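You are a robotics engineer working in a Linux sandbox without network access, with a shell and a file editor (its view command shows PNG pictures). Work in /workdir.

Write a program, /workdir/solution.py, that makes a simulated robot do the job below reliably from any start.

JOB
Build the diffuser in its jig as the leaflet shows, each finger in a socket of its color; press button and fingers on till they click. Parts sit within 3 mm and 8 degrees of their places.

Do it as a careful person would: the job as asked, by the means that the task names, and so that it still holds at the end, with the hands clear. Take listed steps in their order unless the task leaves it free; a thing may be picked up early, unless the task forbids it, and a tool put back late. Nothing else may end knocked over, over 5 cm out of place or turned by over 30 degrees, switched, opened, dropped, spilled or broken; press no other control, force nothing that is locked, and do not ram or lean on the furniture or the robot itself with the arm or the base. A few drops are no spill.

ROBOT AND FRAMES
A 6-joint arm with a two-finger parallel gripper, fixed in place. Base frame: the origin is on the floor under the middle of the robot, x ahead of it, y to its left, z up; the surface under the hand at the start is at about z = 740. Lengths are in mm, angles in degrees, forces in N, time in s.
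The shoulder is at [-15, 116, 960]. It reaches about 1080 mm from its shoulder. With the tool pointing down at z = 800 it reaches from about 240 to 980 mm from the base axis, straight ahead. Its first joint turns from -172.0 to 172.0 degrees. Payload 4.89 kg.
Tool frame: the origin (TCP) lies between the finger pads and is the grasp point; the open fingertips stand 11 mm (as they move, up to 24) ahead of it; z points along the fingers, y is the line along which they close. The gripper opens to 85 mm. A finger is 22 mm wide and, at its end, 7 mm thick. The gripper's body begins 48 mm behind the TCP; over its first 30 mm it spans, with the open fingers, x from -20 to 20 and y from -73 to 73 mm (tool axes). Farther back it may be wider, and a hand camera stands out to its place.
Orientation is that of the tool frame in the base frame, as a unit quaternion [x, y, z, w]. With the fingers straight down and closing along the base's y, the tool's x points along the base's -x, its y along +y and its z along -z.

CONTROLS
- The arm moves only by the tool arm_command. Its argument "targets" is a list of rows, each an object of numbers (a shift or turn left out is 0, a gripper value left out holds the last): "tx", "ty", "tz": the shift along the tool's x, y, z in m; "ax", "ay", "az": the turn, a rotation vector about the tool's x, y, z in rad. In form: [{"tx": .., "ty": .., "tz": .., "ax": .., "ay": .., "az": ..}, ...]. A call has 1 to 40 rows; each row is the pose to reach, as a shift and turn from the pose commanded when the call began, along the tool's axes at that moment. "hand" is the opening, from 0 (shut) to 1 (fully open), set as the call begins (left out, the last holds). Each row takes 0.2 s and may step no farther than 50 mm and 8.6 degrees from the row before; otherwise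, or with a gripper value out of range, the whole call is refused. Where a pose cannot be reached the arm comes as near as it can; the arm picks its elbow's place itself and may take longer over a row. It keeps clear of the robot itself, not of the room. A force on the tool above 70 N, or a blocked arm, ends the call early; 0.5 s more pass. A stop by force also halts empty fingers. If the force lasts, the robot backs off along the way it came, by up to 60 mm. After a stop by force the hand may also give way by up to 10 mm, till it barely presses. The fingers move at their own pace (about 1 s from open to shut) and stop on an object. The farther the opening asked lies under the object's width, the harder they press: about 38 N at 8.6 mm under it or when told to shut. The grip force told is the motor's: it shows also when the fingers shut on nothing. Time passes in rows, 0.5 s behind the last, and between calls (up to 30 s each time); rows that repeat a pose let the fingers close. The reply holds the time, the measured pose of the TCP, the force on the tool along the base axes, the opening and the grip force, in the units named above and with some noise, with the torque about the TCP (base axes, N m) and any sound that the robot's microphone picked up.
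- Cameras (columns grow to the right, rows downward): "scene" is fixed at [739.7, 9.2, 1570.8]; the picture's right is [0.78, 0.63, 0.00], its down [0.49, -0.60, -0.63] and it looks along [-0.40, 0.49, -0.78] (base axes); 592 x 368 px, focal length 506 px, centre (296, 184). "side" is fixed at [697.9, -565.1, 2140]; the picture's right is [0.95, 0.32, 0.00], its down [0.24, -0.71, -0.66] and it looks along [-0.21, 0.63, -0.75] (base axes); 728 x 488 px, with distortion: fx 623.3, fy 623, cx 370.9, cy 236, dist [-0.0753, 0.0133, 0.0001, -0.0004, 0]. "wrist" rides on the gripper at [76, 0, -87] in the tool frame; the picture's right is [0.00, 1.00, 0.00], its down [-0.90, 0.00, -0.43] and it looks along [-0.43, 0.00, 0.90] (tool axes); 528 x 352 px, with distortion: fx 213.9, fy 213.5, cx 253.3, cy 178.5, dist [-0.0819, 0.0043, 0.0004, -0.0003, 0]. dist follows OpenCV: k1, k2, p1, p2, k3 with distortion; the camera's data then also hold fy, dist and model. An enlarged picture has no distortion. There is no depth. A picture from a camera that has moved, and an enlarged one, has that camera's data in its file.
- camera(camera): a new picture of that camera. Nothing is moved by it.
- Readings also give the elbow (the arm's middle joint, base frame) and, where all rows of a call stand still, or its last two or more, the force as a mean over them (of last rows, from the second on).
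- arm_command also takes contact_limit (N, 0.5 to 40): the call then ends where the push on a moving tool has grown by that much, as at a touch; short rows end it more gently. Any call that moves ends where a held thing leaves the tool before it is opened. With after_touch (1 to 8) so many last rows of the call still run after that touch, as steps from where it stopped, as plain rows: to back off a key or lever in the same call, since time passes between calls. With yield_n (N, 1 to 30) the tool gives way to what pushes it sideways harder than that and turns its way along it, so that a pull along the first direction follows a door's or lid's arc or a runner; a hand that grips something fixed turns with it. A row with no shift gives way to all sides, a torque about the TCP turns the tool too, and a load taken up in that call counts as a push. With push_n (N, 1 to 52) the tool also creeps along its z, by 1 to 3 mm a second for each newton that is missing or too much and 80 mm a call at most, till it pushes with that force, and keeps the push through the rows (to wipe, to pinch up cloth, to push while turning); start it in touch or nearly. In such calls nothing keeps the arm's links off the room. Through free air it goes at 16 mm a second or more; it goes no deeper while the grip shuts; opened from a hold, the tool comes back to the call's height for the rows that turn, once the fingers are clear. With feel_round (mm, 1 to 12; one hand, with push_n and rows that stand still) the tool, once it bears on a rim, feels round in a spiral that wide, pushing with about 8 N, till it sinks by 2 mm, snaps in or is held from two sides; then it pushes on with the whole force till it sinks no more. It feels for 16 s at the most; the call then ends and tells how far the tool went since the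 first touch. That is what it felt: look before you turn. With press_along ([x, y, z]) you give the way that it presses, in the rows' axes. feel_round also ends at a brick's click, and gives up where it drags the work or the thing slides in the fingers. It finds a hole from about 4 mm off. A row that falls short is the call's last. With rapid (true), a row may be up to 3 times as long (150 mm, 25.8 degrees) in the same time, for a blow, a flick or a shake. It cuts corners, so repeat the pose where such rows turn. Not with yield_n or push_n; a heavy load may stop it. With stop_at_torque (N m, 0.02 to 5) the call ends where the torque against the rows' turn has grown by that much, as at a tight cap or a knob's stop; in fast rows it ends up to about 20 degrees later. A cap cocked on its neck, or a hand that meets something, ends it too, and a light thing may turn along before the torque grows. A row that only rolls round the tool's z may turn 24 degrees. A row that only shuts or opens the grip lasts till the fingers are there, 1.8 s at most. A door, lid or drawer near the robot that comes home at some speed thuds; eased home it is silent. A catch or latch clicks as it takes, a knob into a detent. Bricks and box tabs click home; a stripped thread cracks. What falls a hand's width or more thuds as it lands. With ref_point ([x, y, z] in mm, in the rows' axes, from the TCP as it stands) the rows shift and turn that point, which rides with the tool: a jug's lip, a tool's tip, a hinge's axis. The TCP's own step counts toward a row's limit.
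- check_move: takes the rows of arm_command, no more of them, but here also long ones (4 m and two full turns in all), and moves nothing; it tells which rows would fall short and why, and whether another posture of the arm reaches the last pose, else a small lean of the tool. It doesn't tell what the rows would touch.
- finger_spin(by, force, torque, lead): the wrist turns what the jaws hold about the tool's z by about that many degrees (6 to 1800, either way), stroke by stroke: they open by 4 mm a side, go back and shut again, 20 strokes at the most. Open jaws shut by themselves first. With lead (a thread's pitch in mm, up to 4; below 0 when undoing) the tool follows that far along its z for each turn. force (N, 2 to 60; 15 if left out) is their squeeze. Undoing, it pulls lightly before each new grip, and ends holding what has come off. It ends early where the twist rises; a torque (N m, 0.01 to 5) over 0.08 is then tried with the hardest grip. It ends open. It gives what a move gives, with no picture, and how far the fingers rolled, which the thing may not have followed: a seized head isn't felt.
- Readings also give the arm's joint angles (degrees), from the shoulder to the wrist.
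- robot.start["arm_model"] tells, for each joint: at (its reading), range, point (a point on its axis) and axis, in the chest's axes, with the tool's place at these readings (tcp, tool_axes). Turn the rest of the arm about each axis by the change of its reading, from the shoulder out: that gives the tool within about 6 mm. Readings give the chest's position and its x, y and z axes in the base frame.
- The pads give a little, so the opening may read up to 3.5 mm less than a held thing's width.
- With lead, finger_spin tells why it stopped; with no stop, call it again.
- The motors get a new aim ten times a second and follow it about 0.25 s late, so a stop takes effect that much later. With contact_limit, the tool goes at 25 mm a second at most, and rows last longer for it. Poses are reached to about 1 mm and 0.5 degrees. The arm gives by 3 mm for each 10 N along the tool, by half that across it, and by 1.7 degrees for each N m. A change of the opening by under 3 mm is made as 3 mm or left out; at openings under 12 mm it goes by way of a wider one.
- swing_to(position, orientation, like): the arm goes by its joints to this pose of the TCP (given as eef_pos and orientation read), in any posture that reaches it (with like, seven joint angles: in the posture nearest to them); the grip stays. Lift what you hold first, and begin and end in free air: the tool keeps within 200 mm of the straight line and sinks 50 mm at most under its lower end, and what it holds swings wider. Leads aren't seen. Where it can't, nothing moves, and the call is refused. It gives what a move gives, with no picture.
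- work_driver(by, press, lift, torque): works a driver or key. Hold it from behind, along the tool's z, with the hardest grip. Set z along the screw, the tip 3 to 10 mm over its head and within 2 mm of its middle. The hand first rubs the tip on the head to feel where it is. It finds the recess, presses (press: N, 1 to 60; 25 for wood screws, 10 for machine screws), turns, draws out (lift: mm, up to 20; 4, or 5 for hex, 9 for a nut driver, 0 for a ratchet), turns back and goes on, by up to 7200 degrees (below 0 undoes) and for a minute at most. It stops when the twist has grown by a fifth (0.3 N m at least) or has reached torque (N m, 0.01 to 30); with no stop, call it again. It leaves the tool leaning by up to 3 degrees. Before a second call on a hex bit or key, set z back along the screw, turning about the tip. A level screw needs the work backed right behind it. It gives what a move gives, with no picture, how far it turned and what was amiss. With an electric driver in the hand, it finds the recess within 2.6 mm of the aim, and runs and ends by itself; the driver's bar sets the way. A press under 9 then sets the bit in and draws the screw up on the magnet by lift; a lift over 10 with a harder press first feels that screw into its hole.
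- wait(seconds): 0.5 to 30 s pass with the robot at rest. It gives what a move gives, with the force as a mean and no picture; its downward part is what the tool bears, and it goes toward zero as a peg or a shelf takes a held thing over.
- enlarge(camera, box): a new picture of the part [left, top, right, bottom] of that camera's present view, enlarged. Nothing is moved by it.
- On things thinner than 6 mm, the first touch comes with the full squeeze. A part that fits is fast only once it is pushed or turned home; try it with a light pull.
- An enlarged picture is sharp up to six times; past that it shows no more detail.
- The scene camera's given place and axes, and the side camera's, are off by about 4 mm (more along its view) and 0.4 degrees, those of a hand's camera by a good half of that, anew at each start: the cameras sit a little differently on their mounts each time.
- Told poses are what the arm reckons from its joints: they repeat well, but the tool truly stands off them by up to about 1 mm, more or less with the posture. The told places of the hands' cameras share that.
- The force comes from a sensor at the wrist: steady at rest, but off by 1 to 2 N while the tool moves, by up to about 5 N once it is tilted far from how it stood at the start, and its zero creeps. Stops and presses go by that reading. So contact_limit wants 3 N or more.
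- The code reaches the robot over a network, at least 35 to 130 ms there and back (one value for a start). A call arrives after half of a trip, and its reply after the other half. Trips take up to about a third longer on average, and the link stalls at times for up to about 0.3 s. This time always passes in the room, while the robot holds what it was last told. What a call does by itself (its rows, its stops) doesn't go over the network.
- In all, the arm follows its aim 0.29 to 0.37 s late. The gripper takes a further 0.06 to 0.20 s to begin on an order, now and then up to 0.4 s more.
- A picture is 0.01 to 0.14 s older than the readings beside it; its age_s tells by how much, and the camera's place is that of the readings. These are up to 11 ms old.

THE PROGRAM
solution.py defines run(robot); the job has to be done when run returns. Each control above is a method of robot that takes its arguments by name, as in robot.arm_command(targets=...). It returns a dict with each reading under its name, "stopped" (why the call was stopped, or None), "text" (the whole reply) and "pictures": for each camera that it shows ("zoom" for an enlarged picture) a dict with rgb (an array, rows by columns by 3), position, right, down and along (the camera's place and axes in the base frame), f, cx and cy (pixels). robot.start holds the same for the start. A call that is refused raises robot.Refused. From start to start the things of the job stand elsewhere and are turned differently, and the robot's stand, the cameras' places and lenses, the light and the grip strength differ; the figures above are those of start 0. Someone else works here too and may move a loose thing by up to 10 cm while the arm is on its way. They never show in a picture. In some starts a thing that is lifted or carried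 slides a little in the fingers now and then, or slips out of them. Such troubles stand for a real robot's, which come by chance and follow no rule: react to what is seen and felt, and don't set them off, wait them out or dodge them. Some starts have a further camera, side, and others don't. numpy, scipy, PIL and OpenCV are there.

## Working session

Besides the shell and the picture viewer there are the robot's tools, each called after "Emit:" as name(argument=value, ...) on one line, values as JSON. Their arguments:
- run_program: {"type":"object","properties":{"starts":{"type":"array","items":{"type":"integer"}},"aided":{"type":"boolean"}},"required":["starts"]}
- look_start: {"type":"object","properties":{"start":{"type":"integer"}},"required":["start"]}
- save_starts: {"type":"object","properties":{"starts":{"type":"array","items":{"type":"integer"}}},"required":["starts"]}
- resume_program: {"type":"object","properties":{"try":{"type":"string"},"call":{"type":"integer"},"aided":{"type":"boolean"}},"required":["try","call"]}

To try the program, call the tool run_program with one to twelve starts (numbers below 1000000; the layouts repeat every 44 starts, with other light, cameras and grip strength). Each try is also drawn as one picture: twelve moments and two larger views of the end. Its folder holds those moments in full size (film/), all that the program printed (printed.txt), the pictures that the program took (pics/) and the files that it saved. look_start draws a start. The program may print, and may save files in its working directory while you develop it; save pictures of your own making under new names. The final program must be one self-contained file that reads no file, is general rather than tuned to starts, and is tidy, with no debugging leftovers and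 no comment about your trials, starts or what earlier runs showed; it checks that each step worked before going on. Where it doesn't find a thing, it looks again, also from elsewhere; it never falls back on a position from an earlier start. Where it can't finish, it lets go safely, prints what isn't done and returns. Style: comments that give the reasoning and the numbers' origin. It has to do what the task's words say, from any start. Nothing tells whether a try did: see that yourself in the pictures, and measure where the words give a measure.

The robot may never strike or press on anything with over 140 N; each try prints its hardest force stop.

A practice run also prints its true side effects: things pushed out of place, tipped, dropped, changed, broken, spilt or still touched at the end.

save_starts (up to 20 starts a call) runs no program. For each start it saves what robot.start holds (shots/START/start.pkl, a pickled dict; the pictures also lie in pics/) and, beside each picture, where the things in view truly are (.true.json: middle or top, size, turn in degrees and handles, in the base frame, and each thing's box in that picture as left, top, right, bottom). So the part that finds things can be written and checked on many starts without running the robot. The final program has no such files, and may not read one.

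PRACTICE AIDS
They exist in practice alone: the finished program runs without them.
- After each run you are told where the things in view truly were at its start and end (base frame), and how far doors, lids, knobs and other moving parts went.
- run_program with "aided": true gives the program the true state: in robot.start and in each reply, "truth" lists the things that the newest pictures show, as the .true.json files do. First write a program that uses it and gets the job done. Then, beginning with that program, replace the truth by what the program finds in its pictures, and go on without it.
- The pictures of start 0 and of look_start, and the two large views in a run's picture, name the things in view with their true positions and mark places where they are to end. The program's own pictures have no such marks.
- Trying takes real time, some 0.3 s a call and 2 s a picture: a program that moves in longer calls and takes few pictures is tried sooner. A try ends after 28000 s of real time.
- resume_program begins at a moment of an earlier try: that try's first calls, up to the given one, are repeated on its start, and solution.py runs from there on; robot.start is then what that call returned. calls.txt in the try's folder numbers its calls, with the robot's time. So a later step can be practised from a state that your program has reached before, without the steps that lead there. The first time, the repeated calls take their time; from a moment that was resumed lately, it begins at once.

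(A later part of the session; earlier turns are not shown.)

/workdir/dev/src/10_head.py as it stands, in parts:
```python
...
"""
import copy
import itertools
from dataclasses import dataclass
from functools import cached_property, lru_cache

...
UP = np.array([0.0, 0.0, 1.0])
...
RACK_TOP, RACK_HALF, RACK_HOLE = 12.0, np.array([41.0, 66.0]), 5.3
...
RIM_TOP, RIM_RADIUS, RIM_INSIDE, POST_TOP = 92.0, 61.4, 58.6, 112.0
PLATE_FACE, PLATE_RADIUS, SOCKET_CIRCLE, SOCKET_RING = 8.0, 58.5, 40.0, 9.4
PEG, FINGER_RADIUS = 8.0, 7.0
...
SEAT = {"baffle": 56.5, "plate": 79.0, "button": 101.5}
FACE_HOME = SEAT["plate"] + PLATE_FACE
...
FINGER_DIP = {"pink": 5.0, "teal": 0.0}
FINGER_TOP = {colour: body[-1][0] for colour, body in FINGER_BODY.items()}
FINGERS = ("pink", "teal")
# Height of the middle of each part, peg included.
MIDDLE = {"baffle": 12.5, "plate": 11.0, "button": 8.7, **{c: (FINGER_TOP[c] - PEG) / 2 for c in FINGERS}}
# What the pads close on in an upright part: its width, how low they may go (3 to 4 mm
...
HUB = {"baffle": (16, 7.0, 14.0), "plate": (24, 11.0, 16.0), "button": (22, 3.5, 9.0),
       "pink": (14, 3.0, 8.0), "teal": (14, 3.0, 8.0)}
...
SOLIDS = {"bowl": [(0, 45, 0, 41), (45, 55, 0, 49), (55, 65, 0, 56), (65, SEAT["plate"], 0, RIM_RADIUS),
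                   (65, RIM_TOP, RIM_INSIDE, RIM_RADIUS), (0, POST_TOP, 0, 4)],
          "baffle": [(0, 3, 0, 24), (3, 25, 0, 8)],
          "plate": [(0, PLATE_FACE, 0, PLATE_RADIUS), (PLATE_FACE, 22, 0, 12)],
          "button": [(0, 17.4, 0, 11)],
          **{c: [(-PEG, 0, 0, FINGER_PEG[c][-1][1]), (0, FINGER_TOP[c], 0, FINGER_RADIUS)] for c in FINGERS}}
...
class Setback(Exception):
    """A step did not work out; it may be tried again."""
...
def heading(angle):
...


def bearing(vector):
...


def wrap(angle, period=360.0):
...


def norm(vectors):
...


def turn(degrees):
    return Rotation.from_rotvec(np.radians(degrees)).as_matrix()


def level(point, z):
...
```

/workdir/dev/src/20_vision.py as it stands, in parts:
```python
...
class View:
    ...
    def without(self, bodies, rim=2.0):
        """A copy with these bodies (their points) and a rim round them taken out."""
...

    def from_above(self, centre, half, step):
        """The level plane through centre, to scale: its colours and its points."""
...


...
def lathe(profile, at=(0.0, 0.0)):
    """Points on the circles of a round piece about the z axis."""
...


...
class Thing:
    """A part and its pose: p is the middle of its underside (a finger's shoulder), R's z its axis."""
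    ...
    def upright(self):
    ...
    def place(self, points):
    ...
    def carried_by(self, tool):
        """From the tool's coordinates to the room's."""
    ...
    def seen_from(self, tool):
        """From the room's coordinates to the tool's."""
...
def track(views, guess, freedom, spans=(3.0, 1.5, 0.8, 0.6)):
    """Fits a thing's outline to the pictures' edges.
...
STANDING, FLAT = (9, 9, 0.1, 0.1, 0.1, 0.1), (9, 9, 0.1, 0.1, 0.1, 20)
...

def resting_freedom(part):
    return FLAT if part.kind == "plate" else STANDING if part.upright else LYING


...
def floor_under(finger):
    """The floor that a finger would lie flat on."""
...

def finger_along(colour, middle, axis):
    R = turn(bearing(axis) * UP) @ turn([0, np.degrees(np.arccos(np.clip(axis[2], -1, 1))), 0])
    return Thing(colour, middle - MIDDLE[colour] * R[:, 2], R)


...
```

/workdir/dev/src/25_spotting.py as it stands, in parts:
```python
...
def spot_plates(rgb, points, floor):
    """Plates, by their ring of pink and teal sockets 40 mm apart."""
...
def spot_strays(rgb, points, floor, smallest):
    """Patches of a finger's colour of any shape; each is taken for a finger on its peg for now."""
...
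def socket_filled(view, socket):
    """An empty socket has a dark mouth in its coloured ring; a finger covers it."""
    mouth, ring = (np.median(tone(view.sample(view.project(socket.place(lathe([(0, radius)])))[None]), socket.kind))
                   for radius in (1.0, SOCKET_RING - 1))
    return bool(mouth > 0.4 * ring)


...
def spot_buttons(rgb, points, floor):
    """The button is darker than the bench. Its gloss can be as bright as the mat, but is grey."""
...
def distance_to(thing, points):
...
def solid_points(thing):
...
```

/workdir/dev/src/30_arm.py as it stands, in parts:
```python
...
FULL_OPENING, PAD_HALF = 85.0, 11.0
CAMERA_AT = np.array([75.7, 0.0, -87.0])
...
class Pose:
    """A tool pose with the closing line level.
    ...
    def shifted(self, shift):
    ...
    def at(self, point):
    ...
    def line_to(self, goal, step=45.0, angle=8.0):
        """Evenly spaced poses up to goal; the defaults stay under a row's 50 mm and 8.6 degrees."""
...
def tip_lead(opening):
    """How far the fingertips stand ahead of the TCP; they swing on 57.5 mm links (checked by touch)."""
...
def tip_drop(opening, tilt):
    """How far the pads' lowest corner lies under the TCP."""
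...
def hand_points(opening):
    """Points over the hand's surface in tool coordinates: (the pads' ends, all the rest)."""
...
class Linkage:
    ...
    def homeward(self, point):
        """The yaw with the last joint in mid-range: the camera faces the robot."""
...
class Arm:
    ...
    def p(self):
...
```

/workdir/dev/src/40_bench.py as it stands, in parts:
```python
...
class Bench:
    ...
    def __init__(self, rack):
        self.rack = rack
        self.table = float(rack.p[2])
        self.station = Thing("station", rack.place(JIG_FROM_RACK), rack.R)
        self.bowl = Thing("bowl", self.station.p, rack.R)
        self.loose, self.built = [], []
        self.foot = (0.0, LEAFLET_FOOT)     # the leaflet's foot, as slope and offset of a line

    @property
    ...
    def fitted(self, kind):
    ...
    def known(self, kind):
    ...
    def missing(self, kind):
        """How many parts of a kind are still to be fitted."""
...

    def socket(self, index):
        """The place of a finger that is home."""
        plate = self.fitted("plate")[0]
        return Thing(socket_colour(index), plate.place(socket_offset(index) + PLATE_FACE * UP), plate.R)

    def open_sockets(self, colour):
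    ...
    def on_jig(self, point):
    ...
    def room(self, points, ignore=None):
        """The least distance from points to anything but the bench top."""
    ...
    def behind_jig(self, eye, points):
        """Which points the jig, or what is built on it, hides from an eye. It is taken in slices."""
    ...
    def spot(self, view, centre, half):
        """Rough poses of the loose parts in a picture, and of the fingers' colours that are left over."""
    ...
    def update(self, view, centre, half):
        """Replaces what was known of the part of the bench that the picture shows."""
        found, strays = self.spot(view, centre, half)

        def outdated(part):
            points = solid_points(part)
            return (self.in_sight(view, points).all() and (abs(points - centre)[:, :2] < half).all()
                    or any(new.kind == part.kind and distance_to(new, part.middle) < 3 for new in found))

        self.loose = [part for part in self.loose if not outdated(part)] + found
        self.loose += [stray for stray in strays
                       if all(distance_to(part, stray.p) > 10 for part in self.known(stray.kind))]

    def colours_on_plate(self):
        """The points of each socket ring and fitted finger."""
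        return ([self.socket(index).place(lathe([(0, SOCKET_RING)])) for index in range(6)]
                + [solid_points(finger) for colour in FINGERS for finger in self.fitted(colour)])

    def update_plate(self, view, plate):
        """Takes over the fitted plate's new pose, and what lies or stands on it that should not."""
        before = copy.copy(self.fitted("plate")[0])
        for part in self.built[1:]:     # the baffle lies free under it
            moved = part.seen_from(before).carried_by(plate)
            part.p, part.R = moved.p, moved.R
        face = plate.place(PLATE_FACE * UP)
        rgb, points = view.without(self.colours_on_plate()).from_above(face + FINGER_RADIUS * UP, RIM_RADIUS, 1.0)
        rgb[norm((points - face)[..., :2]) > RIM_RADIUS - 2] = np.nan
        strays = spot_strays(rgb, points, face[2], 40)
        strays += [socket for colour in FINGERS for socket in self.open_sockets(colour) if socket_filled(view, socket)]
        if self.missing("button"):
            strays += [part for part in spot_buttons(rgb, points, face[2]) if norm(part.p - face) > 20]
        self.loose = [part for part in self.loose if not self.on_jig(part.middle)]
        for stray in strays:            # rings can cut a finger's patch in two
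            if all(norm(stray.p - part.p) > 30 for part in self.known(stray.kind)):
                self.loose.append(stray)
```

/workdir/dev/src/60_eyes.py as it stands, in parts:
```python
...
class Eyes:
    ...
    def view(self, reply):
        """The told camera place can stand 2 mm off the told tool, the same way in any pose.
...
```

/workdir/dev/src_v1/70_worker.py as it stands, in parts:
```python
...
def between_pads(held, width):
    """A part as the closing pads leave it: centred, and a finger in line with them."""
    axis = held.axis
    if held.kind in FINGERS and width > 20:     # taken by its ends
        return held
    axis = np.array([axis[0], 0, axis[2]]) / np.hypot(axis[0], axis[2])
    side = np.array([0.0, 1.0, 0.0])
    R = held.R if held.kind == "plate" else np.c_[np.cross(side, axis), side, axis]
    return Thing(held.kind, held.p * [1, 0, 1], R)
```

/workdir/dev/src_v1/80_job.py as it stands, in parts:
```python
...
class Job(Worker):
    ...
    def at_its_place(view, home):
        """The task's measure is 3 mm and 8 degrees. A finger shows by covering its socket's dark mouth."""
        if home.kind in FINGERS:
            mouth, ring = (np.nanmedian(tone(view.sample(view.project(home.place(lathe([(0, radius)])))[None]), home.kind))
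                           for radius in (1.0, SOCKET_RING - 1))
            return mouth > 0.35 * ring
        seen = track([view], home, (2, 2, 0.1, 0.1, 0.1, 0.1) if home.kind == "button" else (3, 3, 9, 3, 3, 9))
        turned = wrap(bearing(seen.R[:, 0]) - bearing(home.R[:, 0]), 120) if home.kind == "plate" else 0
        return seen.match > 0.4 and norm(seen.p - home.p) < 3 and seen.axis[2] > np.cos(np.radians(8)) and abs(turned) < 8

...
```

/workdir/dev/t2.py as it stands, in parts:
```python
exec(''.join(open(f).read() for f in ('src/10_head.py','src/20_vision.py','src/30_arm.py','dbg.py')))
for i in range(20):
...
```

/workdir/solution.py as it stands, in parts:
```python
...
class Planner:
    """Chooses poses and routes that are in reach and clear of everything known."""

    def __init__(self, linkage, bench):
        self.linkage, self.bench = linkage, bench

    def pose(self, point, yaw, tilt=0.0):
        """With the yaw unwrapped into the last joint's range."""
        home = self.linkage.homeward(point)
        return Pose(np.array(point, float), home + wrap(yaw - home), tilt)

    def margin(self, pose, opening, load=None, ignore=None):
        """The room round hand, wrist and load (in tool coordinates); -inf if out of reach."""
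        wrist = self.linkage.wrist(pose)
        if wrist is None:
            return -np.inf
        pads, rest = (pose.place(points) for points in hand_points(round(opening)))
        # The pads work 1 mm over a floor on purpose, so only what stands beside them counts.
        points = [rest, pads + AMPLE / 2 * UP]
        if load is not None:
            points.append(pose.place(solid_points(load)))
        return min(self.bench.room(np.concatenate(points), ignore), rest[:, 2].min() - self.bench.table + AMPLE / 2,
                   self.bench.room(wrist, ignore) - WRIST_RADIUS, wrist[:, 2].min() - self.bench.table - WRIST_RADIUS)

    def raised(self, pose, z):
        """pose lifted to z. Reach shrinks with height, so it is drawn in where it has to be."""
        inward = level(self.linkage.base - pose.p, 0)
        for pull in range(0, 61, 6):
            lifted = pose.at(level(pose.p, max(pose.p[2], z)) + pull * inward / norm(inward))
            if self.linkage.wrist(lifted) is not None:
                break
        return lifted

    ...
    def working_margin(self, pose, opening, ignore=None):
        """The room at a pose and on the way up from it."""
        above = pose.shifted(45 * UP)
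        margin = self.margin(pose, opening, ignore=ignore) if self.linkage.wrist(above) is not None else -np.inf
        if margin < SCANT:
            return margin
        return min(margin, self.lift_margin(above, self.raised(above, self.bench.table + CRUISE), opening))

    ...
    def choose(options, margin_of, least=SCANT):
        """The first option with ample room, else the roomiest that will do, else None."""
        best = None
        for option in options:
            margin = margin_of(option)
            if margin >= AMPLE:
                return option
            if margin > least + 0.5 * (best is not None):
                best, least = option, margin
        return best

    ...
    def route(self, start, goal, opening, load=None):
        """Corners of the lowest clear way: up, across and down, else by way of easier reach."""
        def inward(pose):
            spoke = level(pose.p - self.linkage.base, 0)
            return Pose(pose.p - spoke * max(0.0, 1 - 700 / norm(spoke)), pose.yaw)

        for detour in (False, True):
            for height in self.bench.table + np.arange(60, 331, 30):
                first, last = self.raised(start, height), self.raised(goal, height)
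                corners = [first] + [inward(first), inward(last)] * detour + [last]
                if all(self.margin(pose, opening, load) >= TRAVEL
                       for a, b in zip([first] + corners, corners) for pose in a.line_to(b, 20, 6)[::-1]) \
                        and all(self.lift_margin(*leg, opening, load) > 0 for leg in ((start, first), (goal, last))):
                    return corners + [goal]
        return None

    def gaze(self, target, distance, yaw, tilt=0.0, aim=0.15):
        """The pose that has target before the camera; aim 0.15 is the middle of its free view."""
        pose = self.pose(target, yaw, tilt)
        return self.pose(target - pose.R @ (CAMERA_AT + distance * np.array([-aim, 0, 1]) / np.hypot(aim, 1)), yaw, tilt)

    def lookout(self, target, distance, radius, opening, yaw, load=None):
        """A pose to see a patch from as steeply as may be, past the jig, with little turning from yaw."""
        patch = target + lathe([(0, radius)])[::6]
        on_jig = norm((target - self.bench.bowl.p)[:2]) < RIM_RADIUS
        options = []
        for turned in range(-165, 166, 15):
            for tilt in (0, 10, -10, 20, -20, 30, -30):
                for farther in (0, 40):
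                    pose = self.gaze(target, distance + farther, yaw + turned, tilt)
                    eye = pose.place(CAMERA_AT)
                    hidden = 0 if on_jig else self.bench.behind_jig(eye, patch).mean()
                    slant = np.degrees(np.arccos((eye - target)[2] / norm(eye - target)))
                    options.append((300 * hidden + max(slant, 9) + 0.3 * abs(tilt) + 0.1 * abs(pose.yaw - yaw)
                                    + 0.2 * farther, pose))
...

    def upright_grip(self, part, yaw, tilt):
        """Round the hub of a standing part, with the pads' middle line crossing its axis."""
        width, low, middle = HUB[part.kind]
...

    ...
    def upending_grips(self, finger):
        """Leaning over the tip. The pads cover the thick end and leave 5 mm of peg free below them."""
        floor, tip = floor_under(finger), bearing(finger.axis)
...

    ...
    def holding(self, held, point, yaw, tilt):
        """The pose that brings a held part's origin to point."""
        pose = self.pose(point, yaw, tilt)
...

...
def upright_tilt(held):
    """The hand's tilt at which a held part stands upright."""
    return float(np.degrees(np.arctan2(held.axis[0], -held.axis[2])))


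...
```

```bash
cd /workdir/dev; grep -h -B3 "slipped out" ../runs/012_start{2,3,4,6}/log.txt | cut -c1-330 | head -24
cat > src/50_planner.py <<'EOF'


# ------------------------------------------------------------ planning poses

WRIST_RADIUS = 68.0
# Room that is ample, that will just do, and that is kept while travelling fast.
AMPLE, SCANT, TRAVEL = 7.0, 2.5, 14.0
# A TCP this high over the bench takes any part over the built diffuser.
CRUISE = 180.0
HOVER = 14.0        # free height under pads or part before a careful descent
RELEASE = 7.0       # the pads give by up to 3.5 mm, so this much more frees a part
# The lean for taking a lying finger; the other 50 degrees are swung out at the rack.
# More would bring the camera down on the bench.
UPEND = -40.0


@dataclass(eq=False)
class Grip:
    """A tool pose at a part, the opening to come with, and the widths it may close to."""
    pose: Pose
    opening: float
    widths: tuple
    shifting: bool = False      # good only for laying the part elsewhere
    hover: Pose = None          # where the hand comes from and goes back to


class Planner:
    """Chooses poses and routes that are in reach and clear of everything known."""

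    def __init__(self, linkage, bench):
        self.linkage, self.bench = linkage, bench
        self.tried = []         # grips that have failed since the last good one

    def pose(self, point, yaw, tilt=0.0):
        """With the yaw unwrapped into the last joint's range."""
        home = self.linkage.homeward(point)
        return Pose(np.array(point, float), home + wrap(yaw - home), tilt)

    # -- room

    def margin(self, pose, opening, load=None, ignore=None):
        """The room round hand, wrist and load (in tool coordinates); -inf if out of reach."""
        wrist = self.linkage.wrist(pose)
        if wrist is None:
            return -np.inf
        pads, rest = (pose.place(points) for points in hand_points(round(opening)))
        # The pads work 1 mm over a floor on purpose, so only what stands beside them counts.
        points = [rest, pads + AMPLE / 2 * UP]
        if load is not None:
            points.append(pose.place(solid_points(load)))
        return min(self.bench.room(np.concatenate(points), ignore), rest[:, 2].min() - self.bench.table + AMPLE / 2,
                   self.bench.room(wrist, ignore) - WRIST_RADIUS, wrist[:, 2].min() - self.bench.table - WRIST_RADIUS)

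    def raised(self, pose, z):
        """pose lifted to z. Reach shrinks with height, so it is drawn in where it has to be."""
        inward = level(self.linkage.base - pose.p, 0)
        for pull in range(0, 61, 6):
            lifted = pose.at(level(pose.p, max(pose.p[2], z)) + pull * inward / norm(inward))
            if self.linkage.wrist(lifted) is not None:
                break
        return lifted

    def way_up(self, pose, hover):
        return [pose] + pose.line_to(hover, 15) + hover.line_to(self.raised(hover, self.bench.table + CRUISE), 20)

    def way_margin(self, poses, opening, load=None, ignore=None, needed=0.0):
        """The least room at any of the poses; it ends early where that is under what is needed."""
        least = np.inf
        for pose in poses:
            least = min(least, self.margin(pose, opening, load, ignore))
            if least < needed:
                break
        return least

    def working_margin(self, pose, opening, ignore=None):
        """The room at a pose and on the way up from it."""
        return self.way_margin(self.way_up(pose, pose.shifted(45 * UP)), opening, ignore=ignore)

    @staticmethod
    def choose(options, margin_of, least=SCANT):
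        """The first option with ample room, else the roomiest that will do, else None."""
        best = None
        for option in options:
            margin = margin_of(option)
            if margin >= AMPLE:
                return option
            if margin > least + 0.5 * (best is not None):
                best, least = option, margin
        return best

    def route(self, start, goal, opening, load=None):
        """Corners of the lowest clear way: up, across and down, else by way of easier reach."""
        def inward(pose):
            spoke = level(pose.p - self.linkage.base, 0)
            return Pose(pose.p - spoke * max(0.0, 1 - 700 / norm(spoke)), pose.yaw)

        def can_lift(pose, lifted):     # every pose was chosen with room straight above it
            return norm((lifted.p - pose.p)[:2]) < 1 or self.way_margin(pose.line_to(lifted, 15), opening, load) > 0

        for detour in (False, True):
            for height in self.bench.table + np.arange(60, 331, 30):
                first, last = self.raised(start, height), self.raised(goal, height)
                corners = [first] + [inward(first), inward(last)] * detour + [last]
                across = [pose for a, b in zip([first] + corners, corners) for pose in a.line_to(b, 20, 6)]
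                if (self.way_margin(across[::-1], opening, load, needed=TRAVEL) >= TRAVEL
                        and can_lift(start, first) and can_lift(goal, last)):
                    return corners + [goal]
        return None

    # -- looking

    def gaze(self, target, distance, yaw, tilt=0.0, aim=0.15):
        """The pose that has target before the camera; aim 0.15 is the middle of its free view."""
        pose = self.pose(target, yaw, tilt)
        return self.pose(target - pose.R @ (CAMERA_AT + distance * np.array([-aim, 0, 1]) / np.hypot(aim, 1)), yaw, tilt)

    def lookout(self, target, distance, radius, opening, yaw, load=None, other_eye=None):
        """A pose to see a patch from as steeply as may be, past the jig, with little turning from yaw.

        For depth, the line of sight is kept 25 degrees or more from that of the other eye.
        """
        patch = target + lathe([(0, radius)])[::6]
        options = []
        for turned, tilt, farther in itertools.product(range(-165, 166, 15), range(-40, 31, 10), (0, 40)):
            pose = self.gaze(target, distance + farther, yaw + turned, tilt)
            eye = pose.place(CAMERA_AT)
            if other_eye is None or angle_between(eye - target, other_eye - target) > 25:
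                hidden = 0 if self.bench.on_jig(target) else self.bench.behind_jig(eye, patch).mean()
                options.append((300 * hidden + max(angle_between(eye - target, UP), 9) + 0.3 * abs(tilt)
                                + 0.1 * abs(pose.yaw - yaw) + 0.2 * farther, pose))
        return next((pose for _, pose in sorted(options, key=lambda option: option[0])
                     if self.margin(pose, opening, load) >= TRAVEL and self.working_margin(pose, opening) > 0), None)

    # -- gripping

    def upright_grips(self, part):
        """Round the hub of a standing part, with the pads' middle line crossing its axis."""
        width, low, middle = HUB[part.kind]
        for tilt in (0, -7, 7, -14, 14, -24, 24):
            ahead = (low + tip_drop(width, tilt) - middle) / np.cos(np.radians(tilt))
            for turned in sorted(range(-165, 166, 15), key=abs):
                pose = self.pose(part.p, self.linkage.homeward(part.p) + turned, tilt)
                yield Grip(pose.at(part.place(middle * UP) - ahead * pose.R[:, 2]), width + 11, (width - 3.5, width + 2.5))

    def floor_pose(self, point, floor, yaw, tilt):
        """The pads' low corner 1 mm over the floor, and point in the middle of what they cover."""
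        sine, cosine = abs(np.sin(np.radians(tilt))), np.cos(np.radians(tilt))
        rise = point[2] - floor - 1
        inset = min(PAD_HALF, rise / max(2 * sine, 1e-6))
        on_pad = np.array([-np.sign(tilt) * (PAD_HALF - inset), 0, tip_lead(14) - (rise - inset * sine) / cosine])
        pose = self.pose(point, yaw, tilt)
        return pose.at(point - pose.R @ on_pad)

    def upending_grips(self, finger):
        """Leaning over the tip. The pads cover the thick end and leave 5 mm of peg free below them."""
        pose = self.floor_pose(finger.place(13 * UP), floor_under(finger), bearing(finger.axis),
                               UPEND - 0.4 * FINGER_DIP[finger.kind])
        return [Grip(pose, opening, (10.5, 16.5)) for opening in (25, 21)]

    def shifting_grips(self, finger, askews, tilts, shifts):
        """Grips on a finger in any pose. Taken askew it turns into line; at 90 degrees it is held by its ends."""
        points, length = solid_points(finger), PEG + FINGER_TOP[finger.kind]
        floors = [floor for floor in self.bench.table + np.array([0, RACK_TOP, FACE_HOME])
                  if 4 < finger.middle[2] - floor < 25]
        for askew, tilt, side, (shift, spare), floor in itertools.product(askews, tilts, (0, 180), shifts, floors):
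            yaw = bearing(finger.axis) + side + askew
            if abs(tilt) < 20 or not shift:     # a leaning pad has only its corner at the finger's height
                yield Grip(self.floor_pose(finger.middle + shift * heading(yaw), floor, yaw, tilt),
                           np.ptp(points @ heading(yaw + 90)) + spare, (9, length + 3), shifting=True)

    def approaches(self, grips, part):
        """Each grip from straight above; beside the bowl, which overhangs, also from aslant."""
        top = solid_points(part)[:, 2].max()
        for grip in grips:
            pose = grip.pose
            if any(norm(pose.p - old.p) < 4 and norm(pose.R - old.R).max() < 0.15 for old in self.tried):
                continue
            rise = top + HOVER - (pose.p[2] - tip_drop(14, pose.tilt))
            yield replace(grip, hover=pose.shifted(rise * UP))
            if pose.tilt and norm((part.p - self.bench.bowl.p)[:2]) < 110:
                back = np.sign(pose.tilt) * np.tan(np.radians(max(abs(pose.tilt), 35))) * heading(pose.yaw)
                yield replace(grip, hover=pose.shifted(rise * (UP - back)))

    def grip_margin(self, grip, part):
        """The room for the hand, in and out, and for the part, which may brush what it lay against."""
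        if self.margin(grip.pose, grip.opening, ignore=part) < 0:
            return -np.inf
        way, load = self.way_up(grip.pose, grip.hover), solid_points(part.seen_from(grip.pose))
        return min(self.way_margin(way, grip.opening, ignore=part),
                   self.bench.room(np.concatenate([pose.place(load) for pose in way[1:]]), part) + AMPLE / 2)

    def choose_grip(self, part):
        """The most useful grip that there is room for, or None. Each kind has its least room."""
        kinds = [(self.upright_grips(part), SCANT)] * bool(part.upright)
        if part.kind in FINGERS:
            if lies_flat(part):
                kinds.append((self.upending_grips(part), 5.0))
            tilts, shifts = (0, -6, 6, -13, 13, -22, 22, -32, 32), ((0, 10), (0, 7), (6, 7), (-6, 7))
            kinds.append((self.shifting_grips(part, (0, 90, 18, -18, 80, -80, 35, -35), tilts, shifts), SCANT))
            kinds.append((self.shifting_grips(part, sorted(range(-75, 91, 15), key=abs), tilts + (-42, 42, 52),
                                              [(shift, 5) for shift in (0, 6, -6, 12, -12)]), 0.5))
        chosen = (self.choose(self.approaches(grips, part), lambda grip: self.grip_margin(grip, part), least)
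                  for grips, least in kinds)
        return next(filter(None, chosen), None)

    # -- placing

    def holding(self, held, point, yaw, tilt):
        """The pose that brings a held part's origin to point."""
        pose = self.pose(point, yaw, tilt)
        return pose.at(point - pose.R @ held.p)

    def free_spots(self, part):
        """Open places on the bench before the jig, the most central first."""
        spots = [self.bench.station.place(np.array([x, y, 0.0])) for x in range(-160, 161, 40)
                 for y in range(-130, -331, -40)]
        need = 40 + SOLIDS[part.kind][0][3]
        return sorted((spot for spot in spots if self.bench.room(spot[None] + 5 * UP) > need),
                      key=lambda spot: norm(spot - self.bench.station.place(np.array([0, -210.0, 0]))))


def upright_tilt(held):
    """The hand's tilt at which a held part stands upright."""
    return float(np.degrees(np.arctan2(held.axis[0], -held.axis[2])))


def between_pads(held, width):
    """A part as the closing pads leave it: centred, and a finger in line with them."""
    if held.kind in FINGERS and width > 20:     # held by its ends
        return held
    axis = held.axis * [1, 0, 1] / np.hypot(held.axis[0], held.axis[2])
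    side = np.array([0.0, 1.0, 0.0])
    R = held.R if held.kind == "plate" else np.c_[np.cross(side, axis), side, axis]
    return Thing(held.kind, held.middle * [1, 0, 1] - MIDDLE[held.kind] * R[:, 2], R)
EOF
python3 - <<'EOF'
import re
def sub(f,a,b,n=1):
    s=open(f).read(); assert s.count(a)>=1,(f,a); open(f,'w').write(s.replace(a,b,n))
sub('src/10_head.py','import copy\nimport itertools\nfrom dataclasses import dataclass\n','import contextlib\nimport copy\nimport itertools\nfrom dataclasses import dataclass, replace\n')
sub('src/10_head.py','def turn(degrees):','''def angle_between(a, b):
    return float(np.degrees(np.arctan2(norm(np.cross(a, b)), a @ b)))


def turn(degrees):''')
sub('src/10_head.py','FINGERS = ("pink", "teal")\n','FINGERS = ("pink", "teal")\nORDER = ("baffle", "plate", "button") + FINGERS\n')
sub('src/20_vision.py','def finger_along(colour, middle, axis):\n    R = turn(bearing(axis) * UP) @ turn([0, np.degrees(np.arccos(np.clip(axis[2], -1, 1))), 0])','''def lies_flat(finger):
    return abs(angle_between(finger.axis, UP) - 90 - FINGER_DIP[finger.kind]) < 4


def finger_along(colour, middle, axis):
    R = turn(bearing(axis) * UP) @ turn([0, angle_between(axis, UP), 0])''')
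sub('src/25_spotting.py','mouth, ring = (np.median(tone','mouth, ring = (np.nanmedian(tone')
sub('src/40_bench.py','''        self.loose, self.built = [], []
''','''        self.loose, self.built = [], []
        self.mirages = []                   # things that looked like parts only from afar
''')
sub('src/40_bench.py','''    def socket(self, index):''','''    def next_kind(self):
        return next((kind for kind in ORDER if self.missing(kind)), None)

    def home(self, kind):
        """The place of a part on the post. The leaflet's top view has a pink socket toward the reader."""
        return Thing(kind, self.bowl.p + SEAT[kind] * UP, self.station.R @ turn(-90 * UP))

    def socket(self, index):''')
s=open('src/40_bench.py').read()
i=s.index('        self.loose = [part for part in self.loose if not outdated(part)] + found')
s=s[:i]+'''        self.loose = [part for part in self.loose if not outdated(part)]
        self.add(found)
        self.add([stray for stray in strays if all(distance_to(part, stray.p) > 10 for part in self.known(stray.kind))])

    def add(self, parts):
        self.loose += [part for part in parts
                       if all(part.kind != ghost.kind or norm(part.middle - ghost.middle) > 8 for ghost in self.mirages)]

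    def colours_on_jig(self, ring_colours=FINGERS):
        """The points of each fitted finger, and of the socket rings."""
        rings = [self.socket(index) for index in range(6 * len(self.fitted("plate")))]
        return ([solid_points(part) for part in self.built if part.kind in FINGERS]
                + [ring.place(lathe([(0, SOCKET_RING)])) for ring in rings if ring.kind in ring_colours])

    def update_jig(self, view):
        """Measures bowl and plate anew, as they are loose in the jig, and notes what lies on the plate."""
        bare = view.without(self.colours_on_jig(()), 0)
        bowl = track([bare], self.bowl, STANDING)
        if bowl.match < 0.4:
            raise Setback("the bowl is not seen upright in its jig")
        self.bowl = bowl
        self.loose = [part for part in self.loose if not self.on_jig(part.middle)]
        for before in self.fitted("plate"):
            plate = track([bare], before, (3, 3, 0.5, 0.1, 0.1, 6))
            self.built[1:] = [part.seen_from(before).carried_by(plate) for part in self.built[1:]]
            for stray in self.spot_on_plate(view, plate.place(PLATE_FACE * UP)):
                if all(norm(stray.p - part.p) > 30 for part in self.known(stray.kind)):     # rings cut a patch in two
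                    self.add([stray])

    def spot_on_plate(self, view, face):
        rgb, points = view.without(self.colours_on_jig()).from_above(face + FINGER_RADIUS * UP, RIM_RADIUS, 1.0)
        rgb[norm((points - face)[..., :2]) > RIM_RADIUS - 2] = np.nan
        if self.missing("button"):
            return [part for part in spot_buttons(rgb, points, face[2]) if norm(part.p - face) > 20]
        return spot_strays(rgb, points, face[2], 40) + [
            socket for colour in FINGERS for socket in self.open_sockets(colour) if socket_filled(view, socket)]

    def spot_on_post(self, view, kind):
        """A part that slipped out of the hand may have come down over the post by itself."""
        guesses = [self.home(kind)]
        if kind == "plate":
            guesses = spot_plates(*view.from_above(guesses[0].place(PLATE_FACE * UP), 75, 1.0), guesses[0].p[2])
        return [part for part in (track([view], guess, ON_POST[kind]) for guess in guesses) if part.match > 0.6]
'''
open('src/40_bench.py','w').write(s)
sub('src/20_vision.py','''

def resting_freedom''','''# On the post; the button's one outline cannot tell height and lean as well.
ON_POST = {"baffle": (3, 3, 9, 3, 3, 0.1), "plate": (3, 3, 9, 3, 3, 9), "button": (2, 2, 0.1, 0.1, 0.1, 0.1)}


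def resting_freedom''')
EOF
```

```text
[297  463.5]     . {'hand': 0.0} [473.5, 399.4, 780.2] F [2.0, -3.7, 1.4] w 14.1 26.0 []
[298  466.9] plug_in 1
[299  466.9]     . {} [462.9, 459.4, 881.7] F [0.1, 0.0, -0.2] w 0.0 21.5 ['stopped in row 7: the held thing left the tool; the commanded pose is now the measured one']
[299  468.9] PRINT trying again: the short finger slipped out of the hand
--
[378  608.0]     . {'hand': 0.0} [508.1, 363.3, 779.3] F [1.6, -3.1, 1.2] w 14.1 25.4 []
[379  611.2] plug_in 3
[380  611.2]     . {} [494.9, 507.3, 907.2] F [0.1, 0.9, 0.2] w 0.0 21.3 ['heard: thud', 'stopped in row 9: the held thing left the tool; the commanded pose is now the measured one']
[380  613.5] PRINT trying again: the short finger slipped out of the hand
--
[117  176.8]     . {'hand': 0.0} [546.6, 465.6, 778.6] F [-2.1, 2.7, 0.5] w 13.9 32.0 []
[118  180.2] plug_in 0
[119  180.2]     . {} [549.0, 485.0, 867.3] F [-0.4, -0.4, -0.1] w 0.0 25.3 ['stopped in row 4: the held thing left the tool; the commanded pose is now the measured one']
[119  181.6] PRINT trying again: the long finger slipped out of the hand
--
[354  557.3]     . {'hand': 0.0} [438.6, 433.5, 778.6] F [0.1, 0.0, 0.2] w 14.0 22.2 []
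[355  560.6] plug_in 5
[356  560.6]     . {} [432.4, 618.2, 932.7] F [0.5, 0.4, -0.3] w 0.0 18.0 ['heard: thud', 'stopped in row 8: the held thing left the tool; the commanded pose is now the measured one']
[356  562.9] PRINT trying again: the short finger slipped out of the hand
```

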